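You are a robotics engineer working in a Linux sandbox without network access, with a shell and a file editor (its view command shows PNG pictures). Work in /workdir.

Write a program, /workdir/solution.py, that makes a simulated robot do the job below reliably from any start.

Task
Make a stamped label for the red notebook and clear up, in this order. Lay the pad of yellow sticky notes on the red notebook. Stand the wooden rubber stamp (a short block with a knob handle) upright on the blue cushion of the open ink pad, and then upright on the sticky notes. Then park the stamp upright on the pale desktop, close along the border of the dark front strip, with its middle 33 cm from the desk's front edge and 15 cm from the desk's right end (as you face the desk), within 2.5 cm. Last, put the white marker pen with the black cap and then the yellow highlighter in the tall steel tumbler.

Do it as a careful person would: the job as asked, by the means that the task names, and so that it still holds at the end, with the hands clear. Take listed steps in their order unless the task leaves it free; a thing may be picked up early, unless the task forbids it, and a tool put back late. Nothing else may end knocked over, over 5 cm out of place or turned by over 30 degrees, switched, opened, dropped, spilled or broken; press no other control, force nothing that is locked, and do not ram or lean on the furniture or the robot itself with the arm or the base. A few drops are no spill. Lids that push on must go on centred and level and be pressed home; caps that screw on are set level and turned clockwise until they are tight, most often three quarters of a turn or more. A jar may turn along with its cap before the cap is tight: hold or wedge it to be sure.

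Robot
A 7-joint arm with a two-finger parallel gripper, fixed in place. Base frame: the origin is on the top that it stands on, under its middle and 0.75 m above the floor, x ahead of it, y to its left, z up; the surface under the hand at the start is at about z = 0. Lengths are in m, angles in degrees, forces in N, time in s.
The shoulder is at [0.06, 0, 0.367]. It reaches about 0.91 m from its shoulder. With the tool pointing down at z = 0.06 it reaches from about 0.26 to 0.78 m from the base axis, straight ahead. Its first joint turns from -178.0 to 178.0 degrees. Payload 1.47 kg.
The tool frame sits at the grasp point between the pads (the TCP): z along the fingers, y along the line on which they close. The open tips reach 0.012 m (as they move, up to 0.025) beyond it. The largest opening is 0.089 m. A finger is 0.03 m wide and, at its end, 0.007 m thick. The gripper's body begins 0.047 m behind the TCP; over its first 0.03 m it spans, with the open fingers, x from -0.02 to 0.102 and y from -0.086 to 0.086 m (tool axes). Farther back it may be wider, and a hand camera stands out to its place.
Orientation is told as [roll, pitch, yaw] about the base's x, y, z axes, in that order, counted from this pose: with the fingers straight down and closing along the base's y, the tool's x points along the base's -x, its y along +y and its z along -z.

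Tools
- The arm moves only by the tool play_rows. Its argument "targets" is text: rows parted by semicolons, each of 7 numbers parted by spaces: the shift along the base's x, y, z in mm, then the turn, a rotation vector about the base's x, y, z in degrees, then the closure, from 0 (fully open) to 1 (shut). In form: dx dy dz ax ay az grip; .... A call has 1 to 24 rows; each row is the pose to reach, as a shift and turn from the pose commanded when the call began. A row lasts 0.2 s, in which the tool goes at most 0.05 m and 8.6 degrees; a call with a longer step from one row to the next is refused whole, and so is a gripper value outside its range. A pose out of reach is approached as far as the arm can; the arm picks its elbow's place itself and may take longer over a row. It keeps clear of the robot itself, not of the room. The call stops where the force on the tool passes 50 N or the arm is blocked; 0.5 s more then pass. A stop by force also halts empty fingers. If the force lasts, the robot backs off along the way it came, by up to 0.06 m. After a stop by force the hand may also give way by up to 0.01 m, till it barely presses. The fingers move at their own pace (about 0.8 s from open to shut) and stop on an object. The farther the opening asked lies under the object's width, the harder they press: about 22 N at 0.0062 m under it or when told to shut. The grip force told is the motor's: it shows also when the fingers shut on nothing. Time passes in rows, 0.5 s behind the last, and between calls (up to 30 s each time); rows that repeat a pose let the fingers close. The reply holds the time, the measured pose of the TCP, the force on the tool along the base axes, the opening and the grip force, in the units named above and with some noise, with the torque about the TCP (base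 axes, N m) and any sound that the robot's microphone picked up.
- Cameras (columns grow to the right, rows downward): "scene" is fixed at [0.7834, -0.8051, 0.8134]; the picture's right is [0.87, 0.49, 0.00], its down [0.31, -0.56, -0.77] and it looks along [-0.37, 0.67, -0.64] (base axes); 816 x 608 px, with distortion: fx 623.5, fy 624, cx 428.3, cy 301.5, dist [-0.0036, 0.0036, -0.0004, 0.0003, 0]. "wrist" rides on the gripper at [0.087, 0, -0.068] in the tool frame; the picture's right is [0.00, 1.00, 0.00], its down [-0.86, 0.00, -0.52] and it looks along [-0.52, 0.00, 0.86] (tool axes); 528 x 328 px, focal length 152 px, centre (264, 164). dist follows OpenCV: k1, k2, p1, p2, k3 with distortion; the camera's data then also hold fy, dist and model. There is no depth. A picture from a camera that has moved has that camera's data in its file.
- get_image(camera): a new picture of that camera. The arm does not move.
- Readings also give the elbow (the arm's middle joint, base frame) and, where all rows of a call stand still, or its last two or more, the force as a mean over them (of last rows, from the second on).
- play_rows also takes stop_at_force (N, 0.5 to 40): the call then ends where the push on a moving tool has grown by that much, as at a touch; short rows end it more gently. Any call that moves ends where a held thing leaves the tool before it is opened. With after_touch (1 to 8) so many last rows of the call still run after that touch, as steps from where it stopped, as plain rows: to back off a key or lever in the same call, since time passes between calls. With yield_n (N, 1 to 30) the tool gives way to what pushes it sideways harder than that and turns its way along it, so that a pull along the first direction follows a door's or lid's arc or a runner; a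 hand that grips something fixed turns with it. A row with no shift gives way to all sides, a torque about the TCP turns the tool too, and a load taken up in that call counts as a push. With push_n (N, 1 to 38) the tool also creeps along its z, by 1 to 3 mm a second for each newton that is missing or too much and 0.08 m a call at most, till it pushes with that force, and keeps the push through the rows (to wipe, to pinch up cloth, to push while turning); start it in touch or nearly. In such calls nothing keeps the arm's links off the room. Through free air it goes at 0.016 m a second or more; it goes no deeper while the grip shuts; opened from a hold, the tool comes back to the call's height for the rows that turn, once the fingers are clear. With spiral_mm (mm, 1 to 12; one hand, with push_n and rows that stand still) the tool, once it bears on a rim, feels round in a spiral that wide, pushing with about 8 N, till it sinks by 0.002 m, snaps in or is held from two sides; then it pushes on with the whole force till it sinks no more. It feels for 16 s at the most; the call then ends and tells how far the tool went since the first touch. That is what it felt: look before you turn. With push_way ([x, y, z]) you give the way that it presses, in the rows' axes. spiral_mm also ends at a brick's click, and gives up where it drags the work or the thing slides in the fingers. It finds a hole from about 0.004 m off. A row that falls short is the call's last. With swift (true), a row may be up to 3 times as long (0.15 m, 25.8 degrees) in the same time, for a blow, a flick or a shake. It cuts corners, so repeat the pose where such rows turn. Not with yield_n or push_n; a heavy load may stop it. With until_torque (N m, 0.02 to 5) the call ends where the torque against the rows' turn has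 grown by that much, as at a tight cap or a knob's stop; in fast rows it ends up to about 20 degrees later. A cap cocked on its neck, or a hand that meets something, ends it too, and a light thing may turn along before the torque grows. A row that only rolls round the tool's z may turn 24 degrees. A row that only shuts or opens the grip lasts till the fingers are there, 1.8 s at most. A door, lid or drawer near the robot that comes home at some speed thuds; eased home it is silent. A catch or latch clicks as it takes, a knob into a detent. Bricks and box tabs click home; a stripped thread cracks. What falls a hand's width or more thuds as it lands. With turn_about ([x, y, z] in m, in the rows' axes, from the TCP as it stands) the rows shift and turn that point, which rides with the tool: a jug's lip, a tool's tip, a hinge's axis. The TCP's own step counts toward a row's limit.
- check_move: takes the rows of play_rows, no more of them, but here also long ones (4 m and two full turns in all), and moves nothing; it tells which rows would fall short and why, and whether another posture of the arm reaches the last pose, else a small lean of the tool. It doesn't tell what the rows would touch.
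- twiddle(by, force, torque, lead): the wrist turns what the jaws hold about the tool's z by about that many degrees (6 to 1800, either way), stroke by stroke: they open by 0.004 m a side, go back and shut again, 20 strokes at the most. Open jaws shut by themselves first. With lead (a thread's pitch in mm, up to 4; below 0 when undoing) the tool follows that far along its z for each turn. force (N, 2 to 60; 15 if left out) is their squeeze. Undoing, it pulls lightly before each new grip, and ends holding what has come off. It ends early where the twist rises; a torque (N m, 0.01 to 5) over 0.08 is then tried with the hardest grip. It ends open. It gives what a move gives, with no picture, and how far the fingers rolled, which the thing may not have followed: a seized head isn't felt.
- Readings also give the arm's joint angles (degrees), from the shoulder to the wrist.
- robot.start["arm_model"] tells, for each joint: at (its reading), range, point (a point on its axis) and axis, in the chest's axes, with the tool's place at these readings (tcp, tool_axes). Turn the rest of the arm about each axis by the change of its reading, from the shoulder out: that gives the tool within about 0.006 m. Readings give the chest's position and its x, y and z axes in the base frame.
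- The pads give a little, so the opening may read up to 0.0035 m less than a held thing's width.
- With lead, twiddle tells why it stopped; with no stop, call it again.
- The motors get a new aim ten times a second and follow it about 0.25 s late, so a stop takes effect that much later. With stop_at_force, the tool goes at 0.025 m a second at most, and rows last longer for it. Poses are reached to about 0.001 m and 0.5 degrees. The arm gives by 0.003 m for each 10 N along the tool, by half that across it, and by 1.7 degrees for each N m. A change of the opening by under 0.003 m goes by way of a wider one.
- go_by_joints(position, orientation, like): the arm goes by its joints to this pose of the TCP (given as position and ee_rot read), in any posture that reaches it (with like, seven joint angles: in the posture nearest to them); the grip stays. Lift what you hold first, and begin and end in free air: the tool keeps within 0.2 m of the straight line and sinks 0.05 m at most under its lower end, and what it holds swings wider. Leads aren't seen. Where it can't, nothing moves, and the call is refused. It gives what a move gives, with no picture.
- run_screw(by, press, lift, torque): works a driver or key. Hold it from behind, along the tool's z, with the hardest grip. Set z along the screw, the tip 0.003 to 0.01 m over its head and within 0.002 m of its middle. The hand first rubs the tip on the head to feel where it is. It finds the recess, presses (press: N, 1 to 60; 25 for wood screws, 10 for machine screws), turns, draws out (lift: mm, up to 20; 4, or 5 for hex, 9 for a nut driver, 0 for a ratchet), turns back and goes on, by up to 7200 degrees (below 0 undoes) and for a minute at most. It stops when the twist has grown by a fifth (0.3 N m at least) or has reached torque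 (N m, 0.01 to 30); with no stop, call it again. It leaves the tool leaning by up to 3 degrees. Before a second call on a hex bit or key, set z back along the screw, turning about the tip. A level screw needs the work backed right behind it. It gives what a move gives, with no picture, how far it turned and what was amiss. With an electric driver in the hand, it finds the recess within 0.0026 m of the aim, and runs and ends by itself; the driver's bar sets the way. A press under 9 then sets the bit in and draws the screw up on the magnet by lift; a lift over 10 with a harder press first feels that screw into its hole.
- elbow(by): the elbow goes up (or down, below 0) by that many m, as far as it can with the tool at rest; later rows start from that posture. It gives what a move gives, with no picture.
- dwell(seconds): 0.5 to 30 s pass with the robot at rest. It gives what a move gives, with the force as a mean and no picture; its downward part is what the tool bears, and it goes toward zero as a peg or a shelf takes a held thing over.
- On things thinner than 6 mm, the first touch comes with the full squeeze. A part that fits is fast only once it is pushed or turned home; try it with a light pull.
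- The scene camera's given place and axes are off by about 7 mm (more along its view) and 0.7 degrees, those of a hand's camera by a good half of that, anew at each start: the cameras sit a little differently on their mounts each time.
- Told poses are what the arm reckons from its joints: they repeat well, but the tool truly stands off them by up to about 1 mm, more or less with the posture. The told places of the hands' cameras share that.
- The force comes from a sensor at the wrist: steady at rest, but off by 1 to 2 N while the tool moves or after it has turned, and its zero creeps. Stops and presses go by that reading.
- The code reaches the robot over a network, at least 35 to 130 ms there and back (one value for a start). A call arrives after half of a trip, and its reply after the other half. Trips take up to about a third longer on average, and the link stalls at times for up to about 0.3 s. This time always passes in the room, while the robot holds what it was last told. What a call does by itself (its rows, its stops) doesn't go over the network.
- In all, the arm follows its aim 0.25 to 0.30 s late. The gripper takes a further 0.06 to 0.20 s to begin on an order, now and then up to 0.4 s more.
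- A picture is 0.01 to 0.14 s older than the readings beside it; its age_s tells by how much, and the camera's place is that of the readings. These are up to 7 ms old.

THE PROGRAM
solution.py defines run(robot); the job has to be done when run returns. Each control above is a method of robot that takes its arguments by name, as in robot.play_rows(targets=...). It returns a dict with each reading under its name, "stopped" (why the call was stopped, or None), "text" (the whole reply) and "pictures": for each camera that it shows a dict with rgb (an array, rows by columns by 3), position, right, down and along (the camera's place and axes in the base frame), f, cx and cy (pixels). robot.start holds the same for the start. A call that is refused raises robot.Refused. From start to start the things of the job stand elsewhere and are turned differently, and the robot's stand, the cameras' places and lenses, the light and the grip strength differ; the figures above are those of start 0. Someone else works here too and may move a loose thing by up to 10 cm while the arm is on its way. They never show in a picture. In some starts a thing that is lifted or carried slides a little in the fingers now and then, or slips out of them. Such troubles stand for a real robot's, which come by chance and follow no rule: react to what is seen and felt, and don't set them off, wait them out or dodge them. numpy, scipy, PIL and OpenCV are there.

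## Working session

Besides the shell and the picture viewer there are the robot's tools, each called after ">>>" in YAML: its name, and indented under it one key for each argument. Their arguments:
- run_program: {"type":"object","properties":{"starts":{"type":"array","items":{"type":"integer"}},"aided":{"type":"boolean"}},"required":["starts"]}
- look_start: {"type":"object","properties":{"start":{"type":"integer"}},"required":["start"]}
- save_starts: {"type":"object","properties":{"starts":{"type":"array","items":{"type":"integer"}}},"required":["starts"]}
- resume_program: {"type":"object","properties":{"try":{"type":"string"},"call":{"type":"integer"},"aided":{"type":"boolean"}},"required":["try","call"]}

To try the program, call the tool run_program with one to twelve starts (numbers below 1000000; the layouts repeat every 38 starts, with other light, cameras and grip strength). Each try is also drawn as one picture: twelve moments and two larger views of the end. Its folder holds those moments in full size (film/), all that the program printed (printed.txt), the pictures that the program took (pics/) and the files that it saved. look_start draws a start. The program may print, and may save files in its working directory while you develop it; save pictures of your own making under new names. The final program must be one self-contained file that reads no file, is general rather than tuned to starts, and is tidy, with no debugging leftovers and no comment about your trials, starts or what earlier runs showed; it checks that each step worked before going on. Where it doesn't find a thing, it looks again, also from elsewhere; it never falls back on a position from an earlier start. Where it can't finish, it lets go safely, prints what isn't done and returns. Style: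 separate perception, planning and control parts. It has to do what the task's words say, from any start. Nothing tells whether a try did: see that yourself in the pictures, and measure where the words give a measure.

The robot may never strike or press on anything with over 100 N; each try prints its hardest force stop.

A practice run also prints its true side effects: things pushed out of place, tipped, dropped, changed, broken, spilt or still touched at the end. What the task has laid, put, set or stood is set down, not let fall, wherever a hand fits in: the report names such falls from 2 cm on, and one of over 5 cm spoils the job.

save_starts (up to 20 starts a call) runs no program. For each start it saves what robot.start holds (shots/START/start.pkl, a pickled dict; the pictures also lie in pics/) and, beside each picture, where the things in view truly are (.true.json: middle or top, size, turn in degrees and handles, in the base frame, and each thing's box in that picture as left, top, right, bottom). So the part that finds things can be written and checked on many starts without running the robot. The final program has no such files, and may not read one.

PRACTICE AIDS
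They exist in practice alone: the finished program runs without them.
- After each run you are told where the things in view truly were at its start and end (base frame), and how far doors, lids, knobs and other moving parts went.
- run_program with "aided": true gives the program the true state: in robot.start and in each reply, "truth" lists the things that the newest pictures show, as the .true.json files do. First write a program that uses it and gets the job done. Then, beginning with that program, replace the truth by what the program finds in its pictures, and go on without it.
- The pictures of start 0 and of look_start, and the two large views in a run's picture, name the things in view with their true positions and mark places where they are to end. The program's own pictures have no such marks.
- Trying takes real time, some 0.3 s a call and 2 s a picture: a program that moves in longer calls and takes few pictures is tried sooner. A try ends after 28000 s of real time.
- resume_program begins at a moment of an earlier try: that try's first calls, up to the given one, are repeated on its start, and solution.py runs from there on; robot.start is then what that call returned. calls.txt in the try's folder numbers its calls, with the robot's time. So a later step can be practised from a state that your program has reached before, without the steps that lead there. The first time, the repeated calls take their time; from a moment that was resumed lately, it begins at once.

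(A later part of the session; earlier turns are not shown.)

>>> run_program:
  starts: [214,215,216,217,218,219,220,221,222,223,224,225]

```text
start 214: the program ran to its end; ended at 289 s after 172 calls; force stops 0; side effects: none; picture: runs/042_start214/film.png
truly, at the start (base frame, m): sticky notes middle [0.872, -0.21, 0.005], turned -56.0 degrees; notebook middle [0.487, -0.297, 0.007], turned -164.0 degrees; rubber stamp middle [0.719, -0.16, 0.039], turned 0.0 degrees; ink pad top [0.7, 0.053, 0.014], turned 7.0 degrees; desk right wing top [0.1, 0.02, 0.0], turned 0.0 degrees; marker pen middle [0.352, -0.018, 0.009], turned 161.0 degrees; steel tumbler middle [0.287, 0.093, 0.08], turned 162.0 degrees; highlighter middle [0.126, -0.282, 0.009], turned 6.0 degrees; disc write button middle [0.244, 0.2, 0.032], slid to -0.0 (shut 0.0, open 0.002); rechargeable cell middle [0.467, 0.199, 0.007], turned -6.0 degrees; battery charger middle [0.4, 0.289, 0.012], turned 0.0 degrees; disc writer lid middle [0.19, 0.293, 0.048], turned to -0.0 degrees (shut 0.0, open 100.0); rechargeable cell middle [0.488, 0.184, 0.007], turned 5.0 degrees
truly, at the end (base frame, m): sticky notes middle [0.485, -0.298, 0.018], turned -5.0 degrees; notebook middle [0.487, -0.297, 0.007], turned -164.0 degrees; rubber stamp middle [0.802, -0.057, 0.039], turned 179.0 degrees; ink pad top [0.699, 0.053, 0.014], turned 7.0 degrees; desk right wing top [0.1, 0.02, 0.0], turned 0.0 degrees; steel tumbler middle [0.287, 0.093, 0.08], turned 162.0 degrees; highlighter middle [0.274, 0.1, 0.065], turned -132.0 degrees
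truly, parts that move: disc write button slides from 0 (shut) to 2 (open) mm: -0 at the start, -0 to -0 on the way, -0 at the end; disc writer lid turns from 0 (shut) to 100 (open) degrees: -0 at the start, -0 to -0 on the way, -0 at the end; black disc case lid turns from 0 (shut) to 170 (open) degrees: -0 at the start, -0 to -0 on the way, -0 at the end; right charger spring contact slides from 0 (shut) to 4 (open) mm: -0 at the start, -0 to -0 on the way, -0 at the end; white disc case lid turns from 0 (shut) to 170 (open) degrees: -0 at the start, -0 to -0 on the way, -0 at the end; left charger spring contact slides from 0 (shut) to 4 (open) mm: -0 at the start, -0 to -0 on the way, -0 at the end

start 215: the program ran to its end; ended at 269 s after 175 calls; force stops 0; side effects: none; picture: runs/042_start215/film.png
truly, at the start (base frame, m): sticky notes middle [0.668, -0.287, 0.005], turned 66.0 degrees; notebook middle [0.463, -0.218, 0.007], turned 163.0 degrees; rubber stamp middle [0.664, -0.12, 0.039], turned 0.0 degrees; ink pad top [0.591, 0.06, 0.014], turned -74.0 degrees; desk right wing top [0.1, 0.02, 0.0], turned 0.0 degrees; marker pen middle [0.367, -0.039, 0.009], turned -3.0 degrees; steel tumbler middle [0.35, 0.074, 0.08], turned -105.0 degrees; highlighter middle [0.263, 0.063, 0.009], turned 75.0 degrees
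truly, at the end (base frame, m): sticky notes middle [0.462, -0.215, 0.018], turned 72.0 degrees; notebook middle [0.463, -0.218, 0.007], turned 163.0 degrees; rubber stamp middle [0.8, -0.061, 0.039], turned -176.0 degrees; ink pad top [0.591, 0.06, 0.014], turned -74.0 degrees; desk right wing top [0.1, 0.02, 0.0], turned 0.0 degrees; marker pen middle [0.355, 0.078, 0.072], turned -149.0 degrees; steel tumbler middle [0.35, 0.074, 0.08], turned -105.0 degrees; highlighter middle [0.334, 0.086, 0.065], turned 165.0 degrees
truly, parts that move: right charger spring contact slides from 0 (shut) to 4 (open) mm: -0 at the start, -0 to -0 on the way, -0 at the end; disc write button slides from 0 (shut) to 2 (open) mm: -0 at the start, -0 to -0 on the way, -0 at the end; black disc case lid turns from 0 (shut) to 170 (open) degrees: -0 at the start, -0 to -0 on the way, -0 at the end; white disc case lid turns from 0 (shut) to 170 (open) degrees: -0 at the start, -0 to -0 on the way, -0 at the end; left charger spring contact slides from 0 (shut) to 4 (open) mm: -0 at the start, -0 to -0 on the way, -0 at the end; disc writer lid turns from 0 (shut) to 100 (open) degrees: -0 at the start, -0 to -0 on the way, -0 at the end

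start 216: the program ran to its end; ended at 255 s after 149 calls; force stops 0; side effects: none; picture: runs/042_start216/film.png
truly, at the start (base frame, m): sticky notes middle [0.798, -0.339, 0.005], turned 167.0 degrees; notebook middle [0.485, -0.121, 0.007], turned 94.0 degrees; rubber stamp middle [0.825, -0.076, 0.039], turned 0.0 degrees; ink pad top [0.632, 0.04, 0.014], turned 29.0 degrees; marker pen middle [0.216, -0.081, 0.009], turned 25.0 degrees; steel tumbler middle [0.308, 0.066, 0.08], turned -117.0 degrees; highlighter middle [0.286, -0.26, 0.009], turned 8.0 degrees
truly, at the end (base frame, m): sticky notes middle [0.486, -0.119, 0.018], turned -176.0 degrees; notebook middle [0.485, -0.121, 0.007], turned 94.0 degrees; rubber stamp middle [0.802, -0.059, 0.039], turned 3.0 degrees; ink pad top [0.632, 0.04, 0.014], turned 29.0 degrees; desk right wing top [0.1, 0.02, 0.0], turned 0.0 degrees; steel tumbler middle [0.308, 0.066, 0.08], turned -117.0 degrees
truly, parts that move: disc write button slides from 0 (shut) to 2 (open) mm: -0 at the start, -0 to -0 on the way, -0 at the end; black disc case lid turns from 0 (shut) to 170 (open) degrees: -0 at the start, -0 to -0 on the way, -0 at the end; right charger spring contact slides from 0 (shut) to 4 (open) mm: -0 at the start, -0 to -0 on the way, -0 at the end; white disc case lid turns from 0 (shut) to 170 (open) degrees: -0 at the start, -0 to -0 on the way, -0 at the end; left charger spring contact slides from 0 (shut) to 4 (open) mm: -0 at the start, -0 to -0 on the way, -0 at the end; disc writer lid turns from 0 (shut) to 100 (open) degrees: -0 at the start, -0 to -0 on the way, -0 at the end

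start 217: the program ran to its end; ended at 261 s after 152 calls; force stops 0; side effects: none; picture: runs/042_start217/film.png
truly, at the start (base frame, m): sticky notes middle [0.783, -0.298, 0.005], turned -32.0 degrees; notebook middle [0.533, -0.301, 0.007], turned 134.0 degrees; rubber stamp middle [0.629, 0.007, 0.039], turned 0.0 degrees; ink pad top [0.825, 0.042, 0.014], turned 81.0 degrees; desk right wing top [0.1, 0.02, 0.0], turned 0.0 degrees; marker pen middle [0.182, 0.042, 0.009], turned 139.0 degrees; steel tumbler middle [0.394, 0.039, 0.08], turned -80.0 degrees; highlighter middle [0.491, -0.077, 0.009], turned 150.0 degrees; disc write button middle [0.244, 0.2, 0.032], slid to -0.0 (shut 0.0, open 0.002); rechargeable cell middle [0.467, 0.199, 0.007], turned -6.0 degrees; rechargeable cell middle [0.488, 0.184, 0.007], turned 5.0 degrees
truly, at the end (base frame, m): sticky notes middle [0.533, -0.299, 0.018], turned -137.0 degrees; notebook middle [0.533, -0.301, 0.007], turned 134.0 degrees; rubber stamp middle [0.8, -0.057, 0.039], turned 179.0 degrees; ink pad top [0.825, 0.042, 0.014], turned 82.0 degrees; desk right wing top [0.1, 0.02, 0.0], turned 0.0 degrees; marker pen middle [0.399, 0.039, 0.072], turned -155.0 degrees; steel tumbler middle [0.394, 0.039, 0.08], turned -80.0 degrees; highlighter middle [0.382, 0.051, 0.065], turned 101.0 degrees
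truly, parts that move: disc write button slides from 0 (shut) to 2 (open) mm: -0 at the start, -0 to -0 on the way, -0 at the end; right charger spring contact slides from 0 (shut) to 4 (open) mm: -0 at the start, -0 to -0 on the way, -0 at the end; black disc case lid turns from 0 (shut) to 170 (open) degrees: -0 at the start, -0 to -0 on the way, -0 at the end; white disc case lid turns from 0 (shut) to 170 (open) degrees: -0 at the start, -0 to -0 on the way, -0 at the end; left charger spring contact slides from 0 (shut) to 4 (open) mm: -0 at the start, -0 to -0 on the way, -0 at the end; disc writer lid turns from 0 (shut) to 100 (open) degrees: -0 at the start, -0 to -0 on the way, -0 at the end

start 218: the program ran to its end; ended at 332 s after 180 calls; force stops 0; side effects: none; picture: runs/042_start218/film.png
truly, at the start (base frame, m): sticky notes middle [0.767, 0.44, 0.005], turned 4.0 degrees; notebook middle [0.511, 0.138, 0.007], turned -122.0 degrees; rubber stamp middle [0.743, 0.324, 0.039], turned 45.0 degrees; ink pad top [0.442, 0.491, 0.014], turned 113.0 degrees; marker pen middle [0.261, 0.354, 0.009], turned -141.0 degrees; steel tumbler middle [0.315, 0.223, 0.08], turned 171.0 degrees; highlighter middle [0.346, -0.074, 0.009], turned 132.0 degrees
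truly, at the end (base frame, m): sticky notes middle [0.509, 0.137, 0.018], turned -101.0 degrees; notebook middle [0.511, 0.138, 0.007], turned -122.0 degrees; rubber stamp middle [0.61, 0.525, 0.039], turned -133.0 degrees; ink pad top [0.442, 0.492, 0.014], turned 113.0 degrees; desk right wing top [0.057, 0.085, 0.0], turned 45.0 degrees; marker pen middle [0.32, 0.223, 0.072], turned -154.0 degrees; steel tumbler middle [0.315, 0.223, 0.08], turned 171.0 degrees; highlighter middle [0.297, 0.226, 0.065], turned 110.0 degrees
truly, parts that move: disc write button slides from 0 (shut) to 2 (open) mm: -0 at the start, -0 to -0 on the way, -0 at the end; right charger spring contact slides from 0 (shut) to 4 (open) mm: -0 at the start, -0 to -0 on the way, -0 at the end; left charger spring contact slides from 0 (shut) to 4 (open) mm: -0 at the start, -0 to -0 on the way, -0 at the end; black disc case lid turns from 0 (shut) to 170 (open) degrees: -0 at the start, -0 to -0 on the way, -0 at the end; white disc case lid turns from 0 (shut) to 170 (open) degrees: -0 at the start, -0 to -0 on the way, -0 at the end; disc writer lid turns from 0 (shut) to 100 (open) degrees: -0 at the start, -0 to -0 on the way, -0 at the end
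Trouble: the rubber stamp slipped out of the fingers.
Trouble: the rubber stamp slipped out of the fingers.

start 219: the program ran to its end; ended at 119 s after 30 calls; force stops 0; side effects: none; picture: runs/042_start219/film.png
truly, at the start (base frame, m): sticky notes middle [0.741, -0.318, 0.005], turned 91.0 degrees; notebook middle [0.47, -0.091, 0.007], turned -94.0 degrees; rubber stamp middle [0.891, -0.158, 0.039], turned 0.0 degrees; ink pad top [0.657, 0.082, 0.014], turned -174.0 degrees; marker pen middle [0.244, -0.087, 0.009], turned 98.0 degrees; steel tumbler middle [0.365, 0.104, 0.08], turned 150.0 degrees; highlighter middle [0.349, -0.373, 0.009], turned -18.0 degrees
truly, at the end (base frame, m): sticky notes middle [0.741, -0.318, 0.005], turned 91.0 degrees; notebook middle [0.47, -0.091, 0.007], turned -94.0 degrees; rubber stamp middle [0.891, -0.158, 0.039], turned 0.0 degrees; ink pad top [0.657, 0.082, 0.014], turned -174.0 degrees; desk right wing top [0.1, 0.02, 0.0], turned 0.0 degrees; marker pen middle [0.244, -0.087, 0.009], turned 98.0 degrees; steel tumbler middle [0.365, 0.104, 0.08], turned 150.0 degrees; highlighter middle [0.349, -0.373, 0.009], turned -18.0 degrees; rechargeable cell middle [0.467, 0.199, 0.007], turned -6.0 degrees; rechargeable cell middle [0.488, 0.184, 0.007], turned 5.0 degrees; battery charger middle [0.4, 0.289, 0.012], turned 0.0 degrees; rechargeable cell middle [0.523, 0.21, 0.007], turned -9.0 degrees; rechargeable cell middle [0.507, 0.3, 0.007], turned 24.0 degrees; disc write button middle [0.244, 0.2, 0.032], slid to -0.0 (shut 0.0, open 0.002); disc writer lid middle [0.19, 0.293, 0.048], turned to -0.0 degrees (shut 0.0, open 100.0); black disc case lid middle [0.63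, 0.26, 0.009], turned to -0.0 degrees (shut 0.0, open 170.0)
truly, parts that move: black disc case lid turns from 0 (shut) to 170 (open) degrees: -0 at the start, -0 to -0 on the way, -0 at the end; disc writer lid turns from 0 (shut) to 100 (open) degrees: -0 at the start, -0 to -0 on the way, -0 at the end; disc write button slides from 0 (shut) to 2 (open) mm: -0 at the start, -0 to -0 on the way, -0 at the end; copy button slides from 0 (shut) to 2 (open) mm: -0 at the start, -0 to -0 on the way, -0 at the end; left charger spring contact slides from 0 (shut) to 4 (open) mm: -0 at the start, -0 to -0 on the way, -0 at the end; right charger spring contact slides from 0 (shut) to 4 (open) mm: -0 at the start, -0 to -0 on the way, -0 at the end
Trouble: can't see the desk's right end.
Not done: the whole job.

start 220: the program ran to its end; ended at 251 s after 147 calls; force stops 0; side effects: none; picture: runs/042_start220/film.png
truly, at the start (base frame, m): sticky notes middle [0.775, -0.236, 0.005], turned 23.0 degrees; notebook middle [0.512, -0.157, 0.007], turned 25.0 degrees; rubber stamp middle [0.673, -0.07, 0.039], turned 0.0 degrees; ink pad top [0.697, 0.111, 0.014], turned 170.0 degrees; marker pen middle [0.316, 0.086, 0.009], turned -128.0 degrees; steel tumbler middle [0.496, 0.05, 0.08], turned -173.0 degrees; highlighter middle [0.327, -0.329, 0.009], turned 137.0 degrees
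truly, at the end (base frame, m): sticky notes middle [0.516, -0.157, 0.018], turned 105.0 degrees; notebook middle [0.512, -0.157, 0.007], turned 25.0 degrees; rubber stamp middle [0.75, -0.057, 0.039], turned 0.0 degrees; ink pad top [0.698, 0.111, 0.014], turned 170.0 degrees; marker pen middle [0.51, 0.051, 0.071], turned -166.0 degrees; steel tumbler middle [0.496, 0.05, 0.08], turned -173.0 degrees
truly, parts that move: black disc case lid turns from 0 (shut) to 170 (open) degrees: -0 at the start, -0 to -0 on the way, -0 at the end; right charger spring contact slides from 0 (shut) to 4 (open) mm: -0 at the start, -0 to -0 on the way, -0 at the end; white disc case lid turns from 0 (shut) to 170 (open) degrees: -0 at the start, -0 to -0 on the way, -0 at the end; disc write button slides from 0 (shut) to 2 (open) mm: -0 at the start, -0 to -0 on the way, -0 at the end; left charger spring contact slides from 0 (shut) to 4 (open) mm: -0 at the start, -0 to -0 on the way, -0 at the end; disc writer lid turns from 0 (shut) to 100 (open) degrees: -0 at the start, -0 to -0 on the way, -0 at the end

start 221: the program ran to its end; ended at 263 s after 153 calls; force stops 0; side effects: none; picture: runs/042_start221/film.png
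truly, at the start (base frame, m): sticky notes middle [0.575, -0.214, 0.005], turned 170.0 degrees; notebook middle [0.408, -0.306, 0.007], turned 179.0 degrees; rubber stamp middle [0.799, 0.06, 0.039], turned 0.0 degrees; ink pad top [0.682, 0.054, 0.014], turned 169.0 degrees; desk right wing top [0.15, 0.02, 0.0], turned 0.0 degrees; marker pen middle [0.395, -0.071, 0.009], turned -91.0 degrees; steel tumbler middle [0.504, 0.018, 0.08], turned -27.0 degrees; highlighter middle [0.253, -0.281, 0.009], turned -126.0 degrees
truly, at the end (base frame, m): sticky notes middle [0.406, -0.307, 0.018], turned 179.0 degrees; notebook middle [0.408, -0.306, 0.007], turned 179.0 degrees; rubber stamp middle [0.852, -0.061, 0.039], turned -180.0 degrees; ink pad top [0.682, 0.054, 0.014], turned 169.0 degrees; desk right wing top [0.15, 0.02, 0.0], turned 0.0 degrees; steel tumbler middle [0.504, 0.018, 0.08], turned -27.0 degrees
truly, parts that move: disc write button slides from 0 (shut) to 2 (open) mm: -0 at the start, -0 to -0 on the way, -0 at the end; right charger spring contact slides from 0 (shut) to 4 (open) mm: -0 at the start, -0 to -0 on the way, -0 at the end; left charger spring contact slides from 0 (shut) to 4 (open) mm: -0 at the start, -0 to -0 on the way, -0 at the end; black disc case lid turns from 0 (shut) to 170 (open) degrees: -0 at the start, -0 to -0 on the way, -0 at the end; white disc case lid turns from 0 (shut) to 170 (open) degrees: -0 at the start, -0 to -0 on the way, -0 at the end; disc writer lid turns from 0 (shut) to 100 (open) degrees: -0 at the start, -0 to -0 on the way, -0 at the end

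start 222: the program ran to its end; ended at 282 s after 183 calls; force stops 1, the hardest at 50 N; side effects: none; picture: runs/042_start222/film.png
truly, at the start (base frame, m): sticky notes middle [0.779, -0.204, 0.005], turned 105.0 degrees; notebook middle [0.474, -0.189, 0.007], turned -2.0 degrees; rubber stamp middle [0.648, -0.281, 0.039], turned 0.0 degrees; ink pad top [0.643, 0.109, 0.014], turned 134.0 degrees; marker pen middle [0.219, 0.036, 0.009], turned -30.0 degrees; steel tumbler middle [0.453, 0.093, 0.08], turned 152.0 degrees; highlighter middle [0.336, -0.35, 0.009], turned 100.0 degrees; rechargeable cell middle [0.438, 0.184, 0.007], turned 5.0 degrees; rechargeable cell middle [0.417, 0.199, 0.007], turned -6.0 degrees
truly, at the end (base frame, m): sticky notes middle [0.48, -0.189, 0.018], turned 88.0 degrees; notebook middle [0.474, -0.189, 0.007], turned -2.0 degrees; rubber stamp middle [0.752, -0.06, 0.039], turned -180.0 degrees; ink pad top [0.643, 0.109, 0.014], turned 134.0 degrees; steel tumbler middle [0.453, 0.093, 0.08], turned 152.0 degrees
truly, parts that move: black disc case lid turns from 0 (shut) to 170 (open) degrees: -0 at the start, -0 to -0 on the way, -0 at the end; right charger spring contact slides from 0 (shut) to 4 (open) mm: -0 at the start, -0 to -0 on the way, -0 at the end; white disc case lid turns from 0 (shut) to 170 (open) degrees: -0 at the start, -0 to -0 on the way, -0 at the end; disc write button slides from 0 (shut) to 2 (open) mm: -0 at the start, -0 to -0 on the way, -0 at the end; left charger spring contact slides from 0 (shut) to 4 (open) mm: -0 at the start, -0 to -0 on the way, -0 at the end; disc writer lid turns from 0 (shut) to 100 (open) degrees: -0 at the start, -0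 to -0 on the way, -0 at the end
Trouble: the sticky notes slipped out of the fingers.

start 223: the program ran to its end; ended at 268 s after 165 calls; force stops 0; side effects: none; picture: runs/042_start223/film.png
truly, at the start (base frame, m): sticky notes middle [0.839, -0.277, 0.005], turned 23.0 degrees; notebook middle [0.506, -0.277, 0.007], turned -153.0 degrees; rubber stamp middle [0.635, -0.118, 0.039], turned 0.0 degrees; ink pad top [0.756, 0.055, 0.014], turned -57.0 degrees; marker pen middle [0.327, -0.044, 0.009], turned -58.0 degrees; steel tumbler middle [0.515, -0.057, 0.08], turned -10.0 degrees; highlighter middle [0.26, 0.099, 0.009], turned 79.0 degrees
truly, at the end (base frame, m): sticky notes middle [0.503, -0.28, 0.018], turned -63.0 degrees; notebook middle [0.506, -0.277, 0.007], turned -153.0 degrees; rubber stamp middle [0.802, -0.059, 0.039], turned -180.0 degrees; ink pad top [0.756, 0.055, 0.014], turned -57.0 degrees; desk right wing top [0.1, 0.02, 0.0], turned 0.0 degrees; marker pen middle [0.527, -0.055, 0.071], turned 8.0 degrees; steel tumbler middle [0.515, -0.057, 0.08], turned -10.0 degrees; highlighter middle [0.503, -0.04, 0.065], turned -100.0 degrees
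truly, parts that move: right charger spring contact slides from 0 (shut) to 4 (open) mm: -0 at the start, -0 to -0 on the way, -0 at the end; disc write button slides from 0 (shut) to 2 (open) mm: -0 at the start, -0 to -0 on the way, -0 at the end; black disc case lid turns from 0 (shut) to 170 (open) degrees: -0 at the start, -0 to -0 on the way, -0 at the end; left charger spring contact slides from 0 (shut) to 4 (open) mm: -0 at the start, -0 to -0 on the way, -0 at the end; white disc case lid turns from 0 (shut) to 170 (open) degrees: -0 at the start, -0 to -0 on the way, -0 at the end; disc writer lid turns from 0 (shut) to 100 (open) degrees: -0 at the start, -0 to -0 on the way, -0 at the end

start 224: the program ran to its end; ended at 272 s after 173 calls; force stops 0; side effects: none; picture: runs/042_start224/film.png
truly, at the start (base frame, m): sticky notes middle [0.492, -0.69, 0.005], turned 62.0 degrees; notebook middle [0.19, -0.565, 0.007], turned -108.0 degrees; rubber stamp middle [0.481, -0.524, 0.039], turned -45.0 degrees; ink pad top [0.592, -0.486, 0.014], turned 26.0 degrees; desk right wing top [0.12, -0.092, 0.0], turned -45.0 degrees; marker pen middle [0.357, -0.237, 0.009], turned 165.0 degrees; steel tumbler middle [0.323, -0.391, 0.08], turned -123.0 degrees; highlighter middle [0.22, -0.146, 0.009], turned 63.0 degrees; disc writer lid middle [0.377, 0.037, 0.048], turned to -0.0 degrees (shut 0.0, open 100.0); disc write button middle [0.349, -0.066, 0.032], slid to -0.0 (shut 0.0, open 0.002); left charger spring contact middle [0.522, -0.089, 0.02], slid to -0.0 (shut 0.0, open 0.004); disc writer middle [0.372, 0.032, 0.022], turned -45.0 degrees; right charger spring contact middle [0.547, -0.114, 0.02], slid to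 -0.0 (shut 0.0, open 0.004); battery charger middle [0.523, -0.114, 0.012], turned -45.0 degrees
truly, at the end (base frame, m): sticky notes middle [0.189, -0.567, 0.018], turned -107.0 degrees; notebook middle [0.19, -0.565, 0.007], turned -108.0 degrees; rubber stamp middle [0.56, -0.644, 0.039], turned 135.0 degrees; ink pad top [0.592, -0.486, 0.014], turned 25.0 degrees; desk right wing top [0.12, -0.092, 0.0], turned -45.0 degrees; marker pen middle [0.332, -0.4, 0.072], turned -51.0 degrees; steel tumbler middle [0.323, -0.391, 0.08], turned -123.0 degrees; highlighter middle [0.331, -0.373, 0.065], turned 15.0 degrees
truly, parts that move: disc writer lid turns from 0 (shut) to 100 (open) degrees: -0 at the start, -0 to -0 on the way, -0 at the end; disc write button slides from 0 (shut) to 2 (open) mm: -0 at the start, -0 to -0 on the way, -0 at the end; left charger spring contact slides from 0 (shut) to 4 (open) mm: -0 at the start, -0 to -0 on the way, -0 at the end; right charger spring contact slides from 0 (shut) to 4 (open) mm: -0 at the start, -0 to -0 on the way, -0 at the end; black disc case lid turns from 0 (shut) to 170 (open) degrees: -0 at the start, -0 to -0 on the way, -0 at the end; white disc case lid turns from 0 (shut) to 170 (open) degrees: -0 at the start, -0 to -0 on the way, -0 at the end

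start 225: the program ran to its end; ended at 299 s after 173 calls; force stops 0; side effects: none; picture: runs/042_start225/film.png
truly, at the start (base frame, m): sticky notes middle [0.758, -0.342, 0.005], turned -65.0 degrees; notebook middle [0.478, -0.155, 0.007], turned -13.0 degrees; rubber stamp middle [0.499, -0.001, 0.039], turned 0.0 degrees; ink pad top [0.712, 0.038, 0.014], turned -36.0 degrees; marker pen middle [0.22, 0.015, 0.009], turned -118.0 degrees; steel tumbler middle [0.366, 0.116, 0.08], turned 88.0 degrees; highlighter middle [0.245, -0.188, 0.009], turned -107.0 degrees; disc write button middle [0.244, 0.2, 0.032], slid to -0.0 (shut 0.0, open 0.002); rechargeable cell middle [0.467, 0.199, 0.007], turned -6.0 degrees; rechargeable cell middle [0.488, 0.184, 0.007], turned 5.0 degrees; rechargeable cell middle [0.523, 0.21, 0.007], turned -9.0 degrees; left charger spring contact middle [0.382, 0.306, 0.02], slid to -0.0 (shut 0.0, open 0.004); battery charger middle [0.4, 0.289, 0.012], turned 0.0 degrees; disc writer lid middle [0.19, 0.293, 0.048], turned to -0.0 degrees (shut 0.0, open 100.0)
truly, at the end (base frame, m): sticky notes middle [0.482, -0.158, 0.018], turned -124.0 degrees; notebook middle [0.478, -0.155, 0.007], turned -13.0 degrees; rubber stamp middle [0.801, -0.061, 0.039], turned 1.0 degrees; ink pad top [0.712, 0.037, 0.014], turned -36.0 degrees; desk right wing top [0.1, 0.02, 0.0], turned 0.0 degrees; marker pen middle [0.373, 0.118, 0.072], turned -40.0 degrees; steel tumbler middle [0.366, 0.116, 0.08], turned 88.0 degrees
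truly, parts that move: disc write button slides from 0 (shut) to 2 (open) mm: -0 at the start, -0 to -0 on the way, -0 at the end; left charger spring contact slides from 0 (shut) to 4 (open) mm: -0 at the start, -0 to -0 on the way, -0 at the end; disc writer lid turns from 0 (shut) to 100 (open) degrees: -0 at the start, -0 to -0 on the way, -0 at the end; black disc case lid turns from 0 (shut) to 170 (open) degrees: -0 at the start, -0 to -0 on the way, -0 at the end; right charger spring contact slides from 0 (shut) to 4 (open) mm: -0 at the start, -0 to -0 on the way, -0 at the end; white disc case lid turns from 0 (shut) to 170 (open) degrees: -0 at the start, -0 to -0 on the way, -0 at the end
Trouble: the rubber stamp slipped out of the fingers.
```

```bash
cd /workdir; ls runs/042_start219/pics | grep png | tr '\n' ' '; python3 - <<'EOF'
import cv2,glob,numpy as np
fs=sorted(glob.glob('/workdir/runs/042_start219/pics/*_wrist.png'))[:6]
ims=[cv2.imread(f) for f in fs]
cv2.imwrite('/tmp/ex.jpg',np.vstack([np.hstack(ims[k:k+3]) for k in (0,3)]),[1,88])
EOF
```

```text
000_scene.png 000_wrist.png 005_wrist.png 006_scene.png 008_wrist.png 009_scene.png 011_wrist.png 012_scene.png 015_wrist.png 016_scene.png 019_wrist.png 020_scene.png 023_wrist.png 024_scene.png 027_wrist.png 028_scene.png 031_wrist.png 032_scene.png 035_wrist.png 036_scene.png 
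```

View /tmp/ex.jpg

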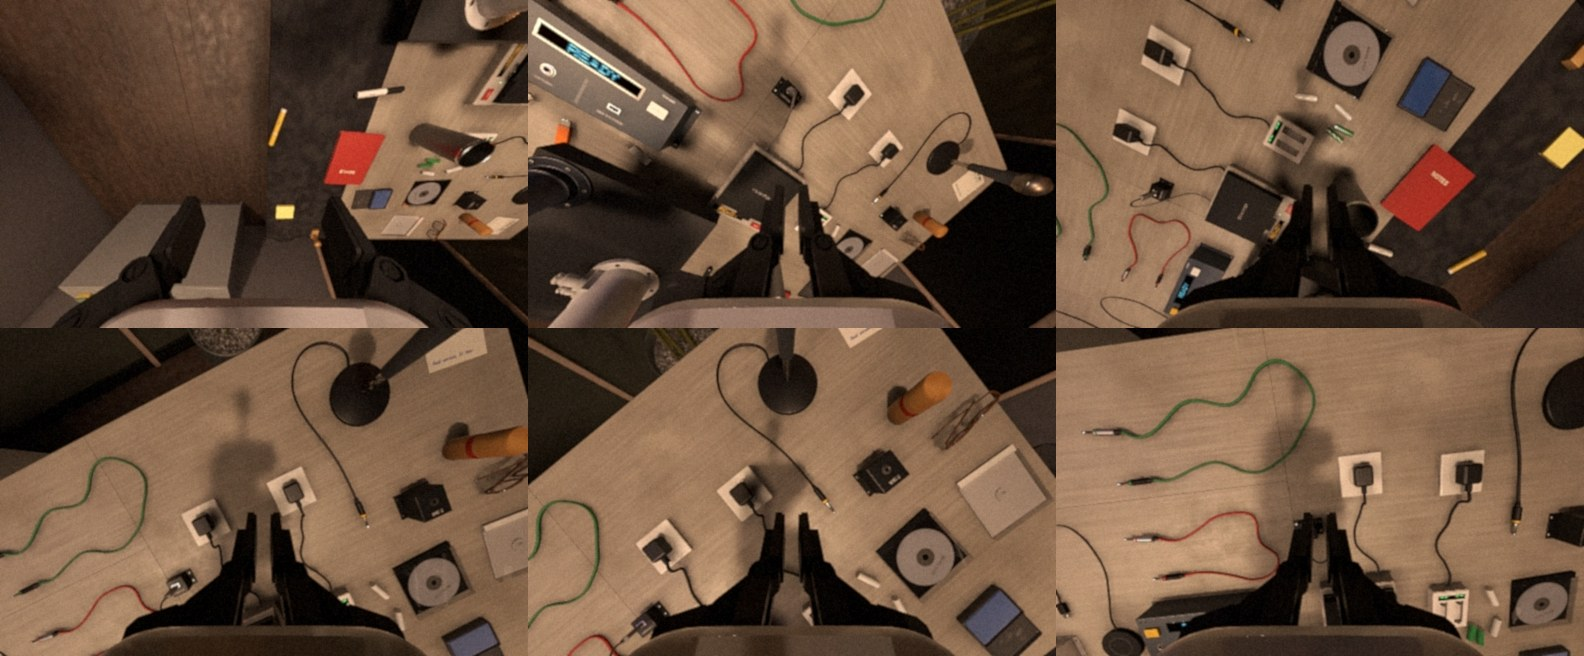

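```bash
cd /workdir; ls; md5sum solution.py; wc -l src/*; cat src/b_desk.py
```

```text
build.sh
dev
old
pics
runs
shots
solution.py
src
start0
tr.sh
4c201e4c404c86cd8df6b0339301b574  solution.py
   353 src/a_head.py
    87 src/b_desk.py
   382 src/b_percept.py
   370 src/b_world.py
   258 src/c_plan.py
   388 src/c_transfer.py
   127 src/d_control.py
   440 src/e_job.py
  2405 total


def strongest_edge(views, frame, span, offsets, turns, tint, focus=0.3):
    """The line on the desktop, near a frame's x axis, across which the log colour grows most by a tint.

    Returns the line's frame and the mean growth towards its y. What is nearer than focus counts most.
    """
    grid = np.dstack([*np.meshgrid(np.linspace(*span, 60), offsets), np.zeros((len(offsets), 60))])
    sums, counts = np.zeros((2, len(turns), len(offsets) - 4))
    for (k, angle), view in itertools.product(enumerate(turns), views):
        points = apply(frame @ turn(Z, angle), grid)
        shades = view.colours(points) @ tint
        steps = np.clip(shades[4:] - shades[:-4], -1, 1)
        weights = np.isfinite(steps) / (focus ** 2 + dot(points - view.eye, points - view.eye)[2:-2]) ** 2
        sums[k] += (weights * np.nan_to_num(steps)).sum(1)
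        counts[k] += weights.sum(1)
    scores = ndimage.gaussian_filter1d(sums / (counts + 0.5 * counts.max() + 1e-9), 1.0)
    k, j = np.unravel_index(scores.argmax(), scores.shape)
    return frame @ turn(Z, turns[k]) @ pose(offsets[j + 2] * Y), sums[k, j] / (counts[k, j] + 1e-9)


class Desk:
    """The desk's edges, in a frame whose x runs along the dark strip's border and whose y points into the pale part."""

    BRIGHTER, GREYER = np.full(3, 1 / 3), np.array([-3.0, 0, 3.0])
    PARKING_FROM_FRONT, PARKING_FROM_END = 0.33, 0.15
    FREE_DEPTH, CLUTTER_HEIGHT = 0.26, 0.05

    def __init__(self, frame):
        self.frame, self.front, self.end = frame, -self.PARKING_FROM_FRONT, np.inf

    @classmethod
    def find(cls, views):
        """The desk with its border placed roughly, or None if the views don't show it."""
        frame, growth = strongest_edge(
            views, pose(), (0.15, 0.85), np.arange(-0.32, 0.32, 0.01), deg(np.arange(-180, 180, 2)), cls.BRIGHTER, 3)
        return cls(frame) if growth > 0.25 else None

    def measure(self, views):
        """Finds the border, the right end and the front edge exactly; tells whether the end was seen."""
        def crosswise(x):
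            return self.frame @ level_pose(x, 0, 0, np.pi / 2)

        middle = 0.6
        border = strongest_edge(views, self.frame @ pose(middle * X), (-0.35, 0.3), np.arange(-0.07, 0.07, 0.0015),
                                deg(np.arange(-4, 4.1, 0.25)), self.BRIGHTER)[0]
        self.frame = border @ pose(-middle * X)
        end = strongest_edge(views, crosswise(0.9), (0.01, 0.45), np.arange(-0.4, 0.4, 0.005), [0], self.BRIGHTER)[0]
        end, end_growth = strongest_edge(views, end, (0.01, 0.3), np.arange(-0.02, 0.02, 0.0015), [0], self.BRIGHTER)
        front, front_growth = strongest_edge(
            views, self.frame, (0.15, 0.85), np.arange(-0.37, -0.28, 0.004), [0], self.GREYER)
        if end_growth > 0.2:
            self.end = self.local(end[:3, 3])[0]
        if front_growth > 0.1:
            self.front = self.local(front[:3, 3])[1]
        return end_growth > 0.2

    def local(self, points):
        return (points - self.frame[:3, 3]) @ self.frame[:3, :3]

    def pale(self, views):
        """The pale top's colour in some views of one camera."""
        band = np.dstack([*np.meshgrid(np.linspace(0.15, 0.85, 60), np.linspace(0.03, 0.2, 12)), np.zeros((12, 60))])
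        colours = np.vstack([view.colours(apply(self.frame, band)).reshape(-1, 3) for view in views])
        colours = colours[np.isfinite(colours[:, 0])]
        if len(colours) < 30:
            return np.percentile(views[0].rgb, 80, (0, 1)).astype(np.float32)
        brightness = colours.mean(1)
        low, high = np.percentile(brightness, (45, 85))
        return np.exp(np.median(colours[(brightness >= low) & (brightness <= high)], 0)) - 6

    def inset(self, points):
        """How far points lie inside the front edge and the right end."""
        local = self.local(points)
        return np.minimum(local[..., 1] - self.front, self.end - local[..., 0])

    def clutter(self, free_points):
        """The back of the desk, where other people's things lie, as an obstacle; it begins well behind some points."""
        depth = max([self.FREE_DEPTH] + [self.local(point)[1] + 0.06 for point in free_points])
        return Prism(self.frame @ pose((depth + 0.5) * Y), (2, 0.5), 0, 0, self.CLUTTER_HEIGHT)

    def parking(self):
        """Where the stamp is to stand: at the given measures, and wholly on the pale top."""
        if np.isinf(self.end):
            raise Trouble("can't see the desk's right end")
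        depth = np.clip(self.front + self.PARKING_FROM_FRONT, SIZE[STAMP][1] / 2 + 0.003, 0.024)
        return self.frame @ pose((self.end - self.PARKING_FROM_END, depth, 0))
```

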